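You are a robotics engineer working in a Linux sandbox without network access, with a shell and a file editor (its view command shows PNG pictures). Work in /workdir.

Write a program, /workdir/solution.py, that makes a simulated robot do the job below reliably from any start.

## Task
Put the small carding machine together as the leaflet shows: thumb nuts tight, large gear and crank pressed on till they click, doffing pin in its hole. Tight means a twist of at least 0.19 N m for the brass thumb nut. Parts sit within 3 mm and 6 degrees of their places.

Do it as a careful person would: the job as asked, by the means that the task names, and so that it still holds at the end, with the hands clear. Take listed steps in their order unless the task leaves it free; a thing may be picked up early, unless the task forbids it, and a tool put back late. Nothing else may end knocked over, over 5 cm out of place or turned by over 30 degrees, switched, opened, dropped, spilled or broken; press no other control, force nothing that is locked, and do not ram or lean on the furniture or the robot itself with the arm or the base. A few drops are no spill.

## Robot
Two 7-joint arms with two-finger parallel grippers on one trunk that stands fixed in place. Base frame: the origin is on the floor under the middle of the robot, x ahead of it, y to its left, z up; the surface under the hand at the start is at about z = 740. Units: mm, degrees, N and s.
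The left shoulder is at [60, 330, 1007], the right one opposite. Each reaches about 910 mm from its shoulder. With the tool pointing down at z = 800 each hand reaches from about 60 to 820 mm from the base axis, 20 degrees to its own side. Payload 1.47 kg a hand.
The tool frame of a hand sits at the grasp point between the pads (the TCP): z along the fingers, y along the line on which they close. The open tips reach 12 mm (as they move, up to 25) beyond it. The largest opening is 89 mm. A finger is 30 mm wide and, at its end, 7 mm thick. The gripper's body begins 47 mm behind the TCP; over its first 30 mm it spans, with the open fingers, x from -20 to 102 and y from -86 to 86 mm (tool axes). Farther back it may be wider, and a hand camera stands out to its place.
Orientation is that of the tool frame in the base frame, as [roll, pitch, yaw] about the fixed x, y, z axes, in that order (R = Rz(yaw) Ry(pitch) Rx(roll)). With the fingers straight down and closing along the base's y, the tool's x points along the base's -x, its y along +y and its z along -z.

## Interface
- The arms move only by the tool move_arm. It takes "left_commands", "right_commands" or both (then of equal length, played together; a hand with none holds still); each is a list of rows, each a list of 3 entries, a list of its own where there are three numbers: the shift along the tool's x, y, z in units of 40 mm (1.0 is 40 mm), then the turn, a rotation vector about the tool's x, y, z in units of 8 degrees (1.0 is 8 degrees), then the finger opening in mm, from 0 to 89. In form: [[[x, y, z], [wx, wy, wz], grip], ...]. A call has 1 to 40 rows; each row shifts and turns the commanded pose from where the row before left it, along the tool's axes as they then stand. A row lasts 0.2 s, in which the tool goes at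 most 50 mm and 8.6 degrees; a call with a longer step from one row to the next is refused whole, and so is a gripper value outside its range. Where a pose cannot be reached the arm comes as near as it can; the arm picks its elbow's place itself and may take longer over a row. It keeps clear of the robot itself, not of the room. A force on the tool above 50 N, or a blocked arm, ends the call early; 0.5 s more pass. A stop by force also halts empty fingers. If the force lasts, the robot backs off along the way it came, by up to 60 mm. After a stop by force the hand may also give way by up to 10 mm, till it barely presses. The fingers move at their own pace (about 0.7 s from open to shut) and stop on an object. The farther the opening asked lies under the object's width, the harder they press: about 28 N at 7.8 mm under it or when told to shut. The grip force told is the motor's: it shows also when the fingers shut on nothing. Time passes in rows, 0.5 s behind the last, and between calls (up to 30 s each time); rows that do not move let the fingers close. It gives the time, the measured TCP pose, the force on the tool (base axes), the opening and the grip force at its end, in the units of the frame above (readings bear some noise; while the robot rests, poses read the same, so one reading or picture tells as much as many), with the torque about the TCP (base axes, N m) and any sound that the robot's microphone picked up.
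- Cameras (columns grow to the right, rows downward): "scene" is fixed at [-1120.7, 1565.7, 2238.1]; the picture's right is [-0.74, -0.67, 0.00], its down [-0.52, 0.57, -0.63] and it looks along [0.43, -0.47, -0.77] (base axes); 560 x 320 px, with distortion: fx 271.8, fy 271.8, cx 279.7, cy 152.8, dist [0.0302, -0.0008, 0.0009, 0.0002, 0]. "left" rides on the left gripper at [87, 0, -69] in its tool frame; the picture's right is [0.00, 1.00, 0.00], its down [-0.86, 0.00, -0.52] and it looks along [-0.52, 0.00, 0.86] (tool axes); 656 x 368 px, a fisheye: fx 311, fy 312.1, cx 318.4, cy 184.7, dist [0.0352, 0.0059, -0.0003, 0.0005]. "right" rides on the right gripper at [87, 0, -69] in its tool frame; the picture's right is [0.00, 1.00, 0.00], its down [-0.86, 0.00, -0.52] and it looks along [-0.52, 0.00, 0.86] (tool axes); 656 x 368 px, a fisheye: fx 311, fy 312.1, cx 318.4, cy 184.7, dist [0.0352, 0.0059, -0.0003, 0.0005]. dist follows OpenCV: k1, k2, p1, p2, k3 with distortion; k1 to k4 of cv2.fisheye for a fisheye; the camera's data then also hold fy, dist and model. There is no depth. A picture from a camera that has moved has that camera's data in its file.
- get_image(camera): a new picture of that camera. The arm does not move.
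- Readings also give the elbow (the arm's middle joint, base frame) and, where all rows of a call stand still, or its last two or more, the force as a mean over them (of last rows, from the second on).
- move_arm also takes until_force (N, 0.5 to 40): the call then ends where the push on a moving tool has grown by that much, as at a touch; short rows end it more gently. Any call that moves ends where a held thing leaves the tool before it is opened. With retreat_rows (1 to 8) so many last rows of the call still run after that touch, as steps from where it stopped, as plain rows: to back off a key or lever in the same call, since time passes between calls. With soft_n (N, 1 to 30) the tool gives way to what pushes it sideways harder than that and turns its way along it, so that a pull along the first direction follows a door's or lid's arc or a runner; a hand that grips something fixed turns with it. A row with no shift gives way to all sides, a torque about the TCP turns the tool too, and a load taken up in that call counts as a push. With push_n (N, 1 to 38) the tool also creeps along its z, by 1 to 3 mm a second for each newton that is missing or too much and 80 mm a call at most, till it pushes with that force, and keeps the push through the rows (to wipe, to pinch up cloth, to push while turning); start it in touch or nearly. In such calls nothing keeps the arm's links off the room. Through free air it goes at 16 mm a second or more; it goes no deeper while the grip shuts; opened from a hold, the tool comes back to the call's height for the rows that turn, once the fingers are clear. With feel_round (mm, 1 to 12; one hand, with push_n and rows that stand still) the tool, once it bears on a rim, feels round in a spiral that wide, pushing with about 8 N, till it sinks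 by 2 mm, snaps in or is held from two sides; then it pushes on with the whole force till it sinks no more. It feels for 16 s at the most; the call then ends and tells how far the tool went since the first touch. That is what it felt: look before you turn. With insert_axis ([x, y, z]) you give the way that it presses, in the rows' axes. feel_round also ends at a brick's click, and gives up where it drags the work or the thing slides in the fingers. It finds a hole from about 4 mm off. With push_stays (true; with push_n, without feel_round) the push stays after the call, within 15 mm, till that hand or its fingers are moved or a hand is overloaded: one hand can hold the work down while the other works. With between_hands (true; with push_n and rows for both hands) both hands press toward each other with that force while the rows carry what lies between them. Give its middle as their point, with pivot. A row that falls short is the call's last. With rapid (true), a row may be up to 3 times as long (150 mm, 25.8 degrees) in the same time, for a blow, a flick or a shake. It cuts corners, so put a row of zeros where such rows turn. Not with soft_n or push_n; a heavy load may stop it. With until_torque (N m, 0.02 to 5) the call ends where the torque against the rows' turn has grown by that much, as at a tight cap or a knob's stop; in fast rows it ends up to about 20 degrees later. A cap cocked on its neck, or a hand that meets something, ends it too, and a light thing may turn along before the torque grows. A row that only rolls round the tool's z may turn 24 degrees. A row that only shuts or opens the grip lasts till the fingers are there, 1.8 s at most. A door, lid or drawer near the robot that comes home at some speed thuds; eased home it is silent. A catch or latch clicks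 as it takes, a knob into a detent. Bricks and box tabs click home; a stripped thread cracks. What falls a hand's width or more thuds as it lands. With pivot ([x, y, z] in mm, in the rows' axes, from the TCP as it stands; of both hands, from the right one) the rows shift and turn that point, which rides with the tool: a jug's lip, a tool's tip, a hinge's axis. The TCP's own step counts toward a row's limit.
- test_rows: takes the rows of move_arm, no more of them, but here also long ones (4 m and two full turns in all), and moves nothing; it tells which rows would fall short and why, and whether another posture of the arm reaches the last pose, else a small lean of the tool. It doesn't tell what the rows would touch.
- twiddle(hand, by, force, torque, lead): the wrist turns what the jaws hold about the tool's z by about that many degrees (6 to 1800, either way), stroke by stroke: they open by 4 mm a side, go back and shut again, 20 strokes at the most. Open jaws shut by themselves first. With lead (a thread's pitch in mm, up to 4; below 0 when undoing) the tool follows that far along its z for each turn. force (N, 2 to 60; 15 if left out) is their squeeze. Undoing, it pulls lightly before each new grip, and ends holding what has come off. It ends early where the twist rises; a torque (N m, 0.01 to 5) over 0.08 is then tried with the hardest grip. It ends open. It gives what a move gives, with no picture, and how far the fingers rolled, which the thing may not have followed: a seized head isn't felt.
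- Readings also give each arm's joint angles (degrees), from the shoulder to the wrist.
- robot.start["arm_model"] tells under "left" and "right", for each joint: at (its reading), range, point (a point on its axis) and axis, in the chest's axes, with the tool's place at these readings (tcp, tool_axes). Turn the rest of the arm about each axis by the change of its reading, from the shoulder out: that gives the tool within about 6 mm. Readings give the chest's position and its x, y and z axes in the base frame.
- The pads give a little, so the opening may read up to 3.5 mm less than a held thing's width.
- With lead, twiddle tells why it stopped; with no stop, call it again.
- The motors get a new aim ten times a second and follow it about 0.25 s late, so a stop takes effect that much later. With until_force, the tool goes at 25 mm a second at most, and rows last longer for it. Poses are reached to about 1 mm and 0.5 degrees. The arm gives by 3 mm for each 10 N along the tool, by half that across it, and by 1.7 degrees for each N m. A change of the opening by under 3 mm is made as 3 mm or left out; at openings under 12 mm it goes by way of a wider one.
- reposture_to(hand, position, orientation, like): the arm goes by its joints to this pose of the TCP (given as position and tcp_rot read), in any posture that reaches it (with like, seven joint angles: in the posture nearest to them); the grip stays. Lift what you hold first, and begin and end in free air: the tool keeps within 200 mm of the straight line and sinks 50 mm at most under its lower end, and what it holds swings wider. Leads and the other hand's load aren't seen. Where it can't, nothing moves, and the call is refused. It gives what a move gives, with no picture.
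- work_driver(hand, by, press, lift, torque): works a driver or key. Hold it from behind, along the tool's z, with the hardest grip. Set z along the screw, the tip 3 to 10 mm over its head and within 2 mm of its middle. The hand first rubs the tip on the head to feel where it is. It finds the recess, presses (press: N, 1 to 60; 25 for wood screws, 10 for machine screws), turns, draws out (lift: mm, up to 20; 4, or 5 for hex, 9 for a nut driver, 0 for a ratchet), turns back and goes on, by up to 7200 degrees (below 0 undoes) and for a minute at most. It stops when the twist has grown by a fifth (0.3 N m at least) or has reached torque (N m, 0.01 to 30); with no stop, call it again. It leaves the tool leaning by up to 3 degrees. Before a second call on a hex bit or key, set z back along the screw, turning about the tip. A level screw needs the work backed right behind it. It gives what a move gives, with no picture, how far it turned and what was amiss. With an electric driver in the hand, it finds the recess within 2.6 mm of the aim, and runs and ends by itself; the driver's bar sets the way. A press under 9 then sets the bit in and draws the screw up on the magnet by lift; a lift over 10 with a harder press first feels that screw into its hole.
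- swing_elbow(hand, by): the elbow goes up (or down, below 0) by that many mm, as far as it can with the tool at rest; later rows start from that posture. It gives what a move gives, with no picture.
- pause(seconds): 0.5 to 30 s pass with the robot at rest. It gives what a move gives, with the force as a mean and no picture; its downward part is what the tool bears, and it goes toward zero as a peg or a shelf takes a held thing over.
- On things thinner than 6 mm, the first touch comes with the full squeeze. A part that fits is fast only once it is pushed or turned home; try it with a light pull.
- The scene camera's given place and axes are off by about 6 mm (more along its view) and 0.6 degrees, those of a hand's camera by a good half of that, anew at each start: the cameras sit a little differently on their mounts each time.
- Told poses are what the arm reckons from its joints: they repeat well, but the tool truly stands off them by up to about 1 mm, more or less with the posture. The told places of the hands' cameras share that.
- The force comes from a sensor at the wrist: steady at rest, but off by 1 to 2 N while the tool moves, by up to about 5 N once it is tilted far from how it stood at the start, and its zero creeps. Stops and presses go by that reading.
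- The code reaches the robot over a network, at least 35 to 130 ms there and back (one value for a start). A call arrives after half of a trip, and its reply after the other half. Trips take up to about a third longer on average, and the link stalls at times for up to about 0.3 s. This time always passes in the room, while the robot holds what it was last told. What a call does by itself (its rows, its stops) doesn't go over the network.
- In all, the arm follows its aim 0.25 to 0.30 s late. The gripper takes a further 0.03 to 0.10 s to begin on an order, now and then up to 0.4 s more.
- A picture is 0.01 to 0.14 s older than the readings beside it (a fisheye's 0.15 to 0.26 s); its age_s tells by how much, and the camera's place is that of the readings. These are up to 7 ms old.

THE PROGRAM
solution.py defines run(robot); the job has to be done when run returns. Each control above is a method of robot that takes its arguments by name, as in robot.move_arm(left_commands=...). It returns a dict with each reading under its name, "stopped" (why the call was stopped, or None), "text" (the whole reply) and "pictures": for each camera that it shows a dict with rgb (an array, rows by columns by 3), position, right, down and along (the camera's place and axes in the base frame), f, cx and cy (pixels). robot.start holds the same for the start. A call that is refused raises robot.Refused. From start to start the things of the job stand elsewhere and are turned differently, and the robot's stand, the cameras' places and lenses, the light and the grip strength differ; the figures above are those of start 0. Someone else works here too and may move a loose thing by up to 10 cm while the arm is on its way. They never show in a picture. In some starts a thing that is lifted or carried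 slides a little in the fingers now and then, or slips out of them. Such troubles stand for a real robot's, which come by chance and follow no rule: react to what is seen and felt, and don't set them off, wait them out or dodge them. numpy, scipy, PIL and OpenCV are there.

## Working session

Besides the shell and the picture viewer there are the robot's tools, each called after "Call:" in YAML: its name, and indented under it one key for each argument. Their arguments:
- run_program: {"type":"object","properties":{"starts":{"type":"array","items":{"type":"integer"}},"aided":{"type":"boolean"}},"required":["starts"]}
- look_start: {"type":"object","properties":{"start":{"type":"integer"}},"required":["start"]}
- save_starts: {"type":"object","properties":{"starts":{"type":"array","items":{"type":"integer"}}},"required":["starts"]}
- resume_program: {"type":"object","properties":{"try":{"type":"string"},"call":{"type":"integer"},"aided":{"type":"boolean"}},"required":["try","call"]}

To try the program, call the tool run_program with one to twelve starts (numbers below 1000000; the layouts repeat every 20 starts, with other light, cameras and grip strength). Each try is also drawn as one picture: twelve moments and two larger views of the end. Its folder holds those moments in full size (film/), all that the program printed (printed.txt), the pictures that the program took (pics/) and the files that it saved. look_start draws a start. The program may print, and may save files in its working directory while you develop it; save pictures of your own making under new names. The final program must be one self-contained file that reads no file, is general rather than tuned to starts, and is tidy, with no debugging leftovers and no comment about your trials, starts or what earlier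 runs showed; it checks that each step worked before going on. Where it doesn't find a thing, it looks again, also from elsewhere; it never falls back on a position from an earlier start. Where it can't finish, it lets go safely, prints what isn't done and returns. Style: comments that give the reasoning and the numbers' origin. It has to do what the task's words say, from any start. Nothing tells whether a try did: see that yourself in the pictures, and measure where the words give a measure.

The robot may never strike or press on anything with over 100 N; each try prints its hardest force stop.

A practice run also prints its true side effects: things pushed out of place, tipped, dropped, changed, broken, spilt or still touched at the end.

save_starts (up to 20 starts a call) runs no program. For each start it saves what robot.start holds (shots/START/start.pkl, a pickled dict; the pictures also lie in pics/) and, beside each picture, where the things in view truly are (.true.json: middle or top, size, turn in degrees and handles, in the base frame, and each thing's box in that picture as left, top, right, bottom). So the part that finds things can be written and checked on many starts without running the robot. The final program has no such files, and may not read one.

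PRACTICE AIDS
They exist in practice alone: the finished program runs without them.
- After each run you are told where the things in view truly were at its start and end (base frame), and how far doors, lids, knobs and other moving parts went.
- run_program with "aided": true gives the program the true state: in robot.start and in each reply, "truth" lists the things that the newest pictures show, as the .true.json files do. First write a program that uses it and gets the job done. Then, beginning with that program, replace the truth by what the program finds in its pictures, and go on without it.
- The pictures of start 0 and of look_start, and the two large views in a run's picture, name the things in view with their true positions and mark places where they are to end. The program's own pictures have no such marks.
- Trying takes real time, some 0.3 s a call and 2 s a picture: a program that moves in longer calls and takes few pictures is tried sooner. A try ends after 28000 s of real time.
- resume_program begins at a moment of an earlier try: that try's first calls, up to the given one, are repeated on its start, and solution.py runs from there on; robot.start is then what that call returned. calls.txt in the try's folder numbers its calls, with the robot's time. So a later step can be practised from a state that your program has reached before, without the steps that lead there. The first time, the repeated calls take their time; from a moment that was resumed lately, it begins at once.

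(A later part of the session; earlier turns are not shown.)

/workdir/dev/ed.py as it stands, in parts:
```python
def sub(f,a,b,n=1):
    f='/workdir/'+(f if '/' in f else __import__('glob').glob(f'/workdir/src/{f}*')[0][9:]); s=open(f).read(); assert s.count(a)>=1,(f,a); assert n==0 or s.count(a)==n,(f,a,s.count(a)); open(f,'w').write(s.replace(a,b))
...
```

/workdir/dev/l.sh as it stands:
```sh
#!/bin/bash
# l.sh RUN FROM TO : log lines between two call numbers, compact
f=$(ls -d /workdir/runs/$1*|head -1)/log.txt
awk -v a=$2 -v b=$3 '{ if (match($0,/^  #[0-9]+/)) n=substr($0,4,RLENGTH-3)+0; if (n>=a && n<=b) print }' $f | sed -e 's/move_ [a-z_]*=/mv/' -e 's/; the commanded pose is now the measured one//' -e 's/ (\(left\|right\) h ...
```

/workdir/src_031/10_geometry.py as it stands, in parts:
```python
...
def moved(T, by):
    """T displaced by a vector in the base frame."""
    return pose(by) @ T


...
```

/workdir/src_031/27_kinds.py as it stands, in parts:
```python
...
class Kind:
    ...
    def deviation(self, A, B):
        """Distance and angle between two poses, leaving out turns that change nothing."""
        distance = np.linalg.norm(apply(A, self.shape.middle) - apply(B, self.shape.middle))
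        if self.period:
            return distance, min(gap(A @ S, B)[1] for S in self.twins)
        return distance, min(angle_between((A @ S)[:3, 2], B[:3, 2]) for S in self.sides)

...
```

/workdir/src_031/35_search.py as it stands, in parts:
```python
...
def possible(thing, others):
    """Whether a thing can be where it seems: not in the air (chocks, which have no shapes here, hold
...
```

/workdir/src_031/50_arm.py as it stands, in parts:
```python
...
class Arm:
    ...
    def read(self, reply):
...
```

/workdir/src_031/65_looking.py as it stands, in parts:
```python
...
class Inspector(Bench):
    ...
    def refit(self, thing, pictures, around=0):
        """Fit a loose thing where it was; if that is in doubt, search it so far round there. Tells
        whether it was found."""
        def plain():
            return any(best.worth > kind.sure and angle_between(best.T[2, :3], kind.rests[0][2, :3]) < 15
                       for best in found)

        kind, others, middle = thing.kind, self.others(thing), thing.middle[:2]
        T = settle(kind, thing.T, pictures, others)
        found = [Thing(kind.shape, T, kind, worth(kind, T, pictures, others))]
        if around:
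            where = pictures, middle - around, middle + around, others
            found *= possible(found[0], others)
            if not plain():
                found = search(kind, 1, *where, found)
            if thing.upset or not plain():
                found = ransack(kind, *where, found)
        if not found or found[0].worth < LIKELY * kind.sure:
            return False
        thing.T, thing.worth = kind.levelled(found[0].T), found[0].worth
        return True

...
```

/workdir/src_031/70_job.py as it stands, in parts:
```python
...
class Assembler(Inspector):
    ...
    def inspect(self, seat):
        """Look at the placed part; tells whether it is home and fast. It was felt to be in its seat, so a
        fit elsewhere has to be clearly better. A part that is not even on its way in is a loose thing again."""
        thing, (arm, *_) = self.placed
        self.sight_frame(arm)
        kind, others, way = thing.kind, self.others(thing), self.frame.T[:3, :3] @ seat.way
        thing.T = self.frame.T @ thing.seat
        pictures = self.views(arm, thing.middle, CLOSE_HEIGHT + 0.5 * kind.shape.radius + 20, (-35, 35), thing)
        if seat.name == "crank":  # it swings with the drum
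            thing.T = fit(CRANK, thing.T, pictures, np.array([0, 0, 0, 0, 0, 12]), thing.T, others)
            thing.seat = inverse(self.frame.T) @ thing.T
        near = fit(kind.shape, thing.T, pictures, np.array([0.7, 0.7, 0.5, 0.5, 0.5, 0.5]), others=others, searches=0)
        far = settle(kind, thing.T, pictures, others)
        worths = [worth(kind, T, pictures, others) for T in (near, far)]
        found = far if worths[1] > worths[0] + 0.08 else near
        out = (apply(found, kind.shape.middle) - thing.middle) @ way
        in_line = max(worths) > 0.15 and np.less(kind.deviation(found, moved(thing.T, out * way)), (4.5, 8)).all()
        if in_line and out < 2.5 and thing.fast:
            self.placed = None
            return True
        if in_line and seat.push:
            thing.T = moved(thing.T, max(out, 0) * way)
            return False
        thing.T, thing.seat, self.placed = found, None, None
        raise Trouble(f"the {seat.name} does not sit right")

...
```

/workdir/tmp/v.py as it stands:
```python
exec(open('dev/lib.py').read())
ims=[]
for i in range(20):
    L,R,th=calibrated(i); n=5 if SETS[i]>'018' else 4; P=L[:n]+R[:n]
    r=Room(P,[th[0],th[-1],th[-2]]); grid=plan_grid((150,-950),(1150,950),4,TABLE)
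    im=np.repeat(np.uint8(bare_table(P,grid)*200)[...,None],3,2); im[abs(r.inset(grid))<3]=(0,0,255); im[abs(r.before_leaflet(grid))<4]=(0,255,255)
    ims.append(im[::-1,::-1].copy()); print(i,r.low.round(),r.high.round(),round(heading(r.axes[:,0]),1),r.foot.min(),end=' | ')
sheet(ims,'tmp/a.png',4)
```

```bash
cd /workdir && cat dev/ed.py; cat dev/k.sh; cat tmp/st.py; cat dev/drop.py; cat dev/v.py; for s in 304 307 306 303 311 318; do echo == $s; grep -n '^!!' runs/031_start$s/log.txt | cut -c1-170 | tail -14; done
```

```text
def sub(f,a,b,n=1):
    f='/workdir/'+(f if '/' in f else __import__('glob').glob(f'/workdir/src/{f}*')[0][9:]); s=open(f).read(); assert s.count(a)>=1,(f,a); assert n==0 or s.count(a)==n,(f,a,s.count(a)); open(f,'w').write(s.replace(a,b))
def cut(f,a,b,new):
    """replace from the start of a up to (not including) b"""
    f=__import__('glob').glob(f'/workdir/src/{f}*')[0]; s=open(f).read(); i=s.index(a); j=s.index(b,i+1) if b else len(s); open(f,'w').write(s[:i]+new+s[j:])
#!/bin/bash
# k.sh RUN FROM TO : key lines only
W=${W:-150} /workdir/dev/l.sh $1 $2 $3 1 | grep -E '^!!|^refit|^hold|^confirm|==|^fetched|image|STOP|^frame|^note' | sed -e 's/ M \[[^]]*\]//' -e 's/ q \[.*STOP/ STOP/' | awk '/ image /{p=p" "$4; c=$1; next} {if(p!="")printf "(%s%s) ",c,p; p=""; print}'
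exec(open('dev/lib.py').read())
import types,time
np.set_printoptions(precision=1,suppress=True,linewidth=200)
def load(run,call):
    st=pickle.load(open(glob.glob(f'runs/{run}*/state_{call}.pkl')[0],'rb'))
    job=Assembler(types.SimpleNamespace(start=pickle.load(open('shots/0/start.pkl','rb'))))
    for n,T,seat,w in st['things']: t=Thing(KINDS[n].shape,T,KINDS[n],w); t.seat=seat; job.things.append(t)
    job.frame,job.trays=job.things[0],job.things[1:3]; job.room=Room.__new__(Room); job.room.__dict__.update(st['room'])
    for a in job.arms: a.__dict__.update(st['arms'][a.side]); a.T=down(300,380*a.outward,1250,180)
    return job
def states(run,step):
    for f in glob.glob(f'runs/{run}*/state_*.pkl'):
        st=pickle.load(open(f,'rb'))
        if st['step']==step: yield f.split('/')[1],st['call']
_DROP={'':0.5,'drum':0.35,'block':0.15,'roller':0.4,'rail':0.3,'pan':0.35,'nut':0.4}
"""v.py RUN p1 p2 ... : pictures with the believed things drawn in -> tmp/a.png"""
exec(open('/workdir/dev/lib.py').read())
a=sys.argv[1:]; ims=[]; S=None; draw=True; z=float(os.environ.get('Z',0.98))
for x in a:
    if x=='raw': draw=False; continue
    if 'start' in x: S=stream(x); continue
    c=S[int(x)]; p=topic(c); th=[Thing(KINDS[n].shape,T) for n,T,s in c['things']]
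    items=[(t.shape,t.T) for t,(n,_,_) in zip(th,c['things']) if n!='tray'] if draw else []
    im=np.clip(p.raw,0,255).astype(np.uint8)[:,:,::-1].copy(); im=cv2.resize(im,None,fx=z,fy=z,interpolation=cv2.INTER_CUBIC)
    for sh,T in items:
        for u,v in (p.outline(sh,T,th)[2]+.5)*z-.5: cv2.circle(im,(int(u*16),int(v*16)),6,(255,255,0),-1,cv2.LINE_AA,4)
    cv2.putText(im,f'P{x} #{c["call"]}',(4,14),0,.5,(0,0,255),2); ims.append(im)
sheet(ims,'tmp/a.png',min(len(ims),int(os.environ.get('C',2))))
== 304
968:!! DROP roller <[500.9,-62.4,908.6] hx-3.6 z[-0.059,-0.998,-0.003]> in frame [-19.53,-7.31,168.57]
970:!! Trying again,as dropped roller.
1148:!! DROP rail <[543.9,-4.1,871.3] hx-3.4 z[-0.002,0.004,1.0]> in frame [19.88,60.88,137.25]
1150:!! Trying again,as dropped rail.
1304:!! Trying again,as the rail is gone.
1424:!! Trying again,as no rail was found.
1543:!! Trying again,as no rail was found.
1718:!! Trying again,as the fingers did not close on the rail.
1753:!! Trying again,as the fingers did not close on the rail.
1786:!! Trying again,as the rail is not where it was.
1855:!! Trying again,as the rail is gone.
2010:!! Trying again,as the fingers did not close on the rail.
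2046:!! Trying again,as the fingers did not close on the rail.
2081:!! STOPPED at step 9 the fingers did not close on the rail
== 307
387:!! DROP pan <[406.1,85.3,850.0] hx-2.3 z[0.002,-0.005,1.0]> in frame [-96.18,0.14,131.02]
389:!! Trying again,as dropped pan.
653:!! DROP rail <[519.4,19.0,918.9] hx-2.6 z[-0.0,-0.0,1.0]> in frame [20.39,-60.72,184.94]
655:!! Trying again,as dropped rail.
876:!! Trying again,as the rail is gone.
1029:!! Trying again,as the rail is gone.
1181:!! Trying again,as the rail is gone.
1295:!! Trying again,as no rail was found.
1451:!! Trying again,as the rail is gone.
1603:!! STOPPED at step 9 the rail is gone
== 306
423:!! DROP pan <[438.4,53.7,911.2] hx-20.8 z[0.003,0.003,1.0]> in frame [-32.6,37.83,192.23]
425:!! Trying again,as dropped pan.
464:!! Trying again,as the pan is stuck.
688:!! DROP roller <[454.6,15.1,873.4] hx2.7 z[0.045,-0.999,0.002]> in frame [-19.25,-7.27,133.39]
690:!! Trying again,as dropped roller.
805:!! DROP rail <[500.5,0.9,929.7] hx2.5 z[-0.002,-0.0,1.0]> in frame [26.64,-16.9,195.71]
807:!! Trying again,as dropped rail.
849:!! DROP rail <[573.1,336.7,931.0] hx0.1 z[-0.038,-0.0,0.999]> in frame [113.89,315.47,197.02]
851:!! Trying again,as dropped rail.
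1075:!! Trying again,as no way for the left arm.
1114:!! Trying again,as no way for the left arm.
1153:!! Trying again,as no way for the left arm.
1193:!! Trying again,as no way for the left arm.
1232:!! STOPPED at step 9 no way for the left arm
== 303
2456:!! DRAG brush <[739.0,118.8,814.0] hx-107.4 z[0.961,-0.199,0.19]> left <[742.0,140.8,914.0] hx52.4 z[0.408,-0.562,-0.72]> [4.12,24.66,0.0]
2508:!! Trying again,as no way was found to grip the brush.
2560:!! Trying again,as the brush is gone.
2693:!! Trying again,as the brush is gone.
2829:!! DRAG brush <[705.2,171.5,756.6] hx-34.8 z[0.973,-0.203,-0.105]> left <[700.8,156.3,791.1] hx-107.3 z[0.434,0.179,-0.883]> [4.07,24.67,0.0]
2868:!! SKIPPED step 19 the brush is gone
2902:!! DROP pin <[290.3,116.3,864.2] hx5.6 z[-0.001,0.002,1.0]> in frame [-143.85,61.02,183.16]
2904:!! Trying again,as dropped pin.
3028:!! Trying again,as no pin was found.
3136:!! Trying again,as no pin was found.
3243:!! Trying again,as no pin was found.
3350:!! Trying again,as no pin was found.
3457:!! SKIPPED step 20 no pin was found
3460:!! done 21
== 311
339:!! Trying again,as the block is not where it was.
384:!! CRASH olution.py",line 1939,in refit
== 318
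189:!! DROP block <[416.4,200.1,909.4] hx98.8 z[-0.001,0.003,1.0]> in frame [-67.0,216.67,180.36]
191:!! Trying again,as dropped block.
438:!! DROP pan <[518.4,74.2,909.9] hx-52.1 z[-0.002,0.003,1.0]> in frame [37.14,90.54,190.9]
440:!! Trying again,as dropped pan.
571:!! DROP drum <[559.5,-133.8,933.8] hx-23.1 z[-0.392,-0.92,-0.005]> in frame [75.71,-131.24,193.74]
573:!! Trying again,as dropped drum.
721:!! Trying again,as no drum was found.
842:!! Trying again,as no drum was found.
963:!! Trying again,as no drum was found.
1084:!! Trying again,as no drum was found.
1205:!! STOPPED at step 6 no drum was found
```

```bash
cd /workdir && cat > tmp/e27.py <<'E'
exec(open('dev/ed.py').read())
sub('65',"""            found *= possible(found[0], others)
            if not plain():""","""            found = [best for best in found if possible(best, others)]
            if not plain():""")
sub('70',"""        in_line = max(worths) > 0.15 and np.less(kind.deviation(found, moved(thing.T, out * way)), (4.5, 8)).all()
""","""        # Half hidden in its seat, a part keeps two thirds or more of its sure worth; an empty seat has under half.
        in_line = max(worths) > 0.55 * kind.sure and np.less(
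            kind.deviation(found, moved(thing.T, out * way)), (4.5, 8)).all()
""")
E
python3 tmp/e27.py; grep -n '\] \* \|\*= ' src/*.py | cut -c1-170; W=200 dev/k.sh 031_start304 0 100000 | sed -n '/DROP rail/,$p' | head -70
```

```text
src/10_geometry.py:93:    return pose(A[:3, 3] + (B - A)[:3, 3] * share, (A @ turn(rotation_vector(inverse(A) @ B), share))[:3, :3])
src/27_kinds.py:34:        self.sides = [np.eye(4)] + [pose(shape.middle) @ turn(X, 180) @ pose(-shape.middle)] * flips
src/27_kinds.py:64:            np.sign(T[2, 2]) * Z, unit(T[2, :3] * (1, 1, 0))]
src/30_pictures.py:57:        return self.centre + self.focal * p[..., :2] * (angle * self._stretch(angle) / r)[..., None]
src/30_pictures.py:86:            red = red + np.float32([0, 0.3, 0.6])[:, None, None] * (self.rgb[..., 0] > 245)
src/30_pictures.py:119:        return rows, points, pixels, along[:, ::-1] * (1, -1)
src/30_pictures.py:129:        across = pixels[:, None] + normals[:, None] * offsets[:, None]
src/30_pictures.py:130:        along = (normals[:, ::-1] * (1, -1))[:, None]
src/30_pictures.py:175:    for reach in [WIDE_REACH] * searches + [2.5, 2, 1.5]:
src/45_grasps.py:33:                                7.6 if at > 0 else 8.8, depth, [lean] * final, [spin], [0],
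src/45_grasps.py:74:            tools[:, :3, 3] += (tools[:, :3, 1] * (widths / 2 - ends[0, good])[:, None]
src/45_grasps.py:75:                                + tools[:, :3, 2] * (depth - finger_tip(widths))[:, None])
src/50_arm.py:71:        q[..., ::2] *= -self.outward
src/50_arm.py:95:        return [[[0, 0, 0], [0, 0, 0], self.grip]] * count
src/50_arm.py:134:        joints = upright + np.linspace(1, 0, len(upright))[:, None] * wrap(self.joints - upright[0])
src/50_arm.py:135:        done = np.cumsum((np.abs(np.diff(joints, axis=0)) / np.r_[[STAGE] * 6, twist]).max(1))
src/60_bench.py:167:            across, away = self.frame.T[:3, 1], (T - self.frame.T)[:3, 3] * (1, 1, 0)
src/60_bench.py:323:            return np.linspace(0, 1, int(np.linalg.norm(by) / 10) + 2)[:0:-1, None] * by
src/60_bench.py:452:        for angle in [short] + [short - 360 * np.sign(short)] * int(abs(short) > 60):
src/70_job.py:122:            thing.T = moved(thing.T, (arm.T - start)[:3, 3] * (1, 1, 0))
src/70_job.py:393:                slipped += [(arm, arm.held)] * (arm.held is not self.frame and arm.held.seat is None)
!! DROP rail <[543.9,-4.1,871.3] hx-3.4 z[-0.002,0.004,1]> in frame [19.88,60.88,137.25]
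!! Trying again,as dropped rail.
(#961 P169 P170) frame left True <[520.5,-64,740] hx-3.7 z[-0,-0,1]> by [0.1,-0.4,0,0,-0,-0.2] w 0.56
(#970 P171 P172 P173) refit rail False <[543.9,-4.1,740] hx0 z[0,0,1]> by [0,0,0,0,0,0] w 0.62 [0.01,0.02,0.09]
== STEP 9 rail call 970 real 2972 cpu 663
(#1065 P174 P175 P176 P177 P178 P179 P180 P181 P182 P183 P184 P185 P186 P187 P188 P189 P190 P191 P192 P193 P194 P195) frame right True <[520.5,-62.9,740] hx-3.5 z[-0,-0,1]> by [-0,1.1,0,0,0,0.2] w 0.57
(#1072 P196 P197) refit rail False <[552.1,-613.7,739.2] hx-4.4 z[-0.069,-0.922,-0.38]> by [0,0,0,0,0,0] w 0.63 [0.34,0.21]
(#1081 P198 P199 P200) refit rail False <[552.1,-613.7,739.2] hx-4.4 z[-0.069,-0.922,-0.38]> by [0,0,0,0,0,0] w 0.63 [0.18,0.27,0.13]
!! Trying again,as the rail is gone.
== STEP 9 rail call 1081 real 3205 cpu 725
(#1180 P201 P202 P203 P204 P205 P206 P207 P208 P209 P210 P211 P212 P213 P214 P215 P216 P217 P218 P219 P220 P221 P222) frame right True <[520.3,-63,740] hx-3.5 z[-0,-0,1]> by [-0.1,-0.1,0,0,0,-0] w 0.56
!! Trying again,as no rail was found.
== STEP 9 rail call 1180 real 3432 cpu 810
(#1278 P223 P224 P225 P226 P227 P228 P229 P230 P231 P232 P233 P234 P235 P236 P237 P238 P239 P240 P241 P242 P243 P244) frame right True <[520.4,-62.9,740] hx-3.4 z[0,-0,1]> by [0.1,0.1,0,0,0,0.1] w 0.58
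!! Trying again,as no rail was found.
== STEP 9 rail call 1278 real 3624 cpu 894
(#1376 P245 P246 P247 P248 P249 P250 P251 P252 P253 P254 P255 P256 P257 P258 P259 P260 P261 P262 P263 P264 P265 P266) frame right True <[520.4,-63,740] hx-3.5 z[0,-0,1]> by [-0,-0.2,0,0,0,-0.1] w 0.57
(#1392 P267 P268) frame left True <[520.6,-63.9,740] hx-3.5 z[0,-0,1]> by [0.3,-0.9,0,0,-0,-0] w 0.59
(#1403 P269 P270) refit rail False <[308.2,347.1,734.9] hx90.1 z[0.596,0.002,0.803]> by [0,0,0,0,0,0] w 0.4 [0.25,0.22]
(#1413 P271 P272 P273) refit rail True <[309.9,346.2,745.5] hx89.9 z[0.996,-0.001,0.092]> by [1.6,-1,10.6,-0.4,48.1,-0.5] w 0.43 [0.46,0.35,0.48]
(#1419 P274 P275) refit rail True <[313,346.9,747.7] hx90.3 z[0.953,-0,-0.302]> by [3.2,0.7,2.2,-0.5,22.8,0.1] w 0.44 [0.47,0.4]
(#1423 P276) refit rail True <[312.8,347.8,746.8] hx90.1 z[0.956,-0,-0.295]> by [-0.3,1,-0.9,0.4,-0.4,-0.1] w 0.4 [0.46,0.46,0.11]
!! Trying again,as the fingers did not close on the rail.
== STEP 9 rail call 1428 real 3904 cpu 984
(#1438 P277 P278) frame left True <[520.8,-64,740] hx-3.5 z[0,-0,1]> by [0.1,-0.1,0,0,0,0] w 0.57
(#1449 P279 P280) refit rail True <[312.5,347.7,746.8] hx90.1 z[0.948,-0.001,-0.317]> by [-0.3,-0.1,0,0.1,1.4,-0] w 0.44 [0.46,0.4]
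(#1453 P281) refit rail True <[312,348.4,745.3] hx90 z[0.95,-0,-0.313]> by [-0.6,0.7,-1.4,0.3,-0.3,-0.1] w 0.4 [0.45,0.45,0.22]
!! Trying again,as the fingers did not close on the rail.
== STEP 9 rail call 1458 real 3968 cpu 1010
(#1469 P282 P283) frame left True <[520.5,-64.3,740] hx-3.7 z[0,-0,1]> by [-0.3,-0.3,0,-0,-0,-0.2] w 0.58
(#1480 P284 P285) refit rail True <[312.2,349.2,745] hx90.1 z[0.95,0.001,-0.313]> by [0.3,0.8,-0.3,0.1,0.1,0.1] w 0.44 [0.46,0.4]
(#1484 P286) refit rail False <[312.2,349.2,745] hx90.1 z[0.95,0.001,-0.313]> by [0,0,0,0,0,0] w 0.44 [0.46,0.4,0.1]
!! Trying again,as the rail is not where it was.
== STEP 9 rail call 1484 real 4061 cpu 1037
(#1494 P287 P288) frame left True <[520.6,-64.3,740] hx-3.6 z[-0,-0,1]> by [0.1,0,0,0,-0,0.1] w 0.55
(#1505 P289 P290) refit rail False <[312.2,349.2,745] hx90.1 z[0.95,0.001,-0.313]> by [0,0,0,0,0,0] w 0.44 [0.11,0.46]
(#1515 P291 P292 P293) refit rail True <[303.4,450.3,752.2] hx90 z[0.315,0.014,0.949]> by [-8.9,101.1,7.2,-0.6,-89.9,0.6] w 0.41 [0.22,0.46,0.32]
(#1528 P294 P295) refit rail False <[303.4,450.3,752.2] hx90 z[0.315,0.014,0.949]> by [0,0,0,0,0,0] w 0.41 [0.11,0.14]
(#1546 P296 P297 P298) refit rail True <[171.4,315.2,738.7] hx90 z[0.337,-0.001,0.941]> by [-131.9,-135.1,-13.4,0.9,1.3,-0] w 0.41 [0.44,0.41,0.29]
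!! Trying again,as the rail is gone.
== STEP 9 rail call 1546 real 4323 cpu 1146
(#1641 P299 P300 P301 P302 P303 P304 P305 P306 P307 P308 P309 P310 P311 P312 P313 P314 P315 P316 P317 P318 P319 P320) frame right True <[520.4,-63.2,740] hx-3.5 z[-0,-0,1]> by [-0.2,1.1,0,0,0,0.1] w 0.58
(#1657 P321 P322) frame left True <[520.4,-64,740] hx-3.6 z[-0,-0,1]> by [-0,-0.8,0,0,-0,-0.1] w 0.58
(#1668 P323 P324) refit rail True <[314.1,355.2,752.2] hx89.9 z[0.956,-0,-0.293]> by [5.8,19.9,16.8,0.2,70.4,0.3] w 0.44 [0.44,0.43]
(#1673 P325) refit rail True <[314,354.8,751.6] hx89.9 z[0.956,-0.001,-0.294]> by [-0.2,-0.4,-0.6,-0.2,0.1,0] w 0.44 [0.43,0.43,0.34]
!! Trying again,as the fingers did not close on the rail.
== STEP 9 rail call 1678 real 4520 cpu 1188
(#1689 P326 P327) frame left True <[520.4,-63.9,740] hx-3.5 z[-0,-0,1]> by [0,0,0,-0,-0,0] w 0.55
(#1700 P328 P329) refit rail True <[314.1,353.4,751.7] hx90 z[0.947,0.002,-0.32]> by [0.1,-1.4,0.1,0.2,1.6,0.1] w 0.45 [0.36,0.5]
(#1704 P330) refit rail True <[313.9,349.9,751] hx89.8 z[0.952,0.001,-0.307]> by [-0.2,-3.5,-0.7,0.3,-0.8,-0.1] w 0.42 [0.42,0.47,0.18]
!! Trying again,as the fingers did not close on the rail.
== STEP 9 rail call 1709 real 4585 cpu 1206
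(#1719 P331 P332) frame left True <[520.1,-64.5,740] hx-3.8 z[-0,-0,1]> by [-0.3,-0.5,0,0,-0,-0.3] w 0.53
(#1730 P333 P334) refit rail True <[313.9,350.3,750.7] hx89.8 z[0.952,0.001,-0.306]> by [-0,0.4,-0.2,-0.1,-0.1,0] w 0.44 [0.45,0.43]
(#1734 P335) refit rail True <[313.6,350,749.9] hx89.9 z[0.953,0.001,-0.303]> by [-0.3,-0.3,-0.9,-0.2,-0.2,0.1] w 0.41 [0.46,0.42,0.12]
!! STOPPED at step 9 the fingers did not close on the rail
```

```bash
cd /workdir && C=2 Z=1.0 python3 dev/v.py 031_start304 raw 171 172 173 269 031_start307 raw 120 121 ; W=200 dev/k.sh 031_start307 0 100000 | sed -n '/DROP rail/,$p' | head -20
```

```text
!! DROP rail <[519.4,19,918.9] hx-2.6 z[-0,-0,1]> in frame [20.39,-60.72,184.94]
!! Trying again,as dropped rail.
(#536 P95 P96) frame left True <[502,80.8,740] hx-2.7 z[-0,-0,1]> by [0.2,0.1,-0,-0,-0,-0] w 0.63
(#545 P97 P98 P99) refit rail False <[519.4,19,740] hx0 z[0,0,1]> by [0,0,0,0,0,0] w 0.59 [0.06,0.08,0]
== STEP 8 rail call 545 real 1643 cpu 271
(#555 P100 P101) refit rail True <[505.5,453.2,751.4] hx-0.1 z[-0,0,1]> by [-0.2,0.1,-1,-0.2,-0.1,-0.1] w 0.61 [0.59,0.59]
(#558 P102) refit rail True <[505.4,453.3,751.5] hx-0.1 z[0.004,-0.013,1]> by [-0.1,0.1,0.1,0.7,0.2,0] w 0.59 [0.57,0.62,0.54]
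fetched rail left final True tilt 0.85 goal <[519.6,18.9,835.3] hx-2.7 z[-0,-0,1]>
(#569 P103) hold rail [-0.15,-0.06,-0.94] [-0,-0.32,-0.07] agree [0.7,0.84] frame 0.61
(#579 P104 P105) frame left True <[501.8,80.7,740] hx-2.7 z[-0,-0,1]> by [-0.2,-0,-0,-0,-0,0] w 0.61
(#586 P106 P107) confirm rail [0.2,0.4,-1.4,0.6,0.2,-0] w 0.72
confirm rail [0.2,0.9,-1.9,2.6,0,-0.1] w 0.74
== STEP 9 rail call 586 real 1715 cpu 274
(#678 P108 P109 P110 P111 P112 P113 P114 P115 P116 P117 P118 P119 P120 P121 P122 P123 P124 P125 P126 P127 P128 P129) frame right True <[501.9,80.5,740] hx-2.7 z[0,-0,1]> by [0,-0.2,0,-0,0,-0.1] w 0.63
(#692 P130 P131) frame left True <[502,80.7,740] hx-2.7 z[-0,-0,1]> by [0.1,0.2,-0,-0,-0,0.1] w 0.58
(#702 P132 P133) refit rail False <[259.1,453.8,735.2] hx90.3 z[0.517,0.005,0.856]> by [0,0,0,0,0,0] w 0.4 [0.26,0.22]
(#712 P134 P135 P136) refit rail False <[259.1,453.8,735.2] hx90.3 z[0.517,0.005,0.856]> by [0,0,0,0,0,0] w 0.4 [0.08,0.21,0.36]
!! Trying again,as the rail is gone.
== STEP 9 rail call 712 real 1970 cpu 346
(#806 P137 P138 P139 P140 P141 P142 P143 P144 P145 P146 P147 P148 P149 P150 P151 P152 P153 P154 P155 P156 P157 P158) frame right True <[501.8,80.5,740] hx-2.7 z[0,0,1]> by [-0.2,-0.3,0,-0,0,-0] w 0.63
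```

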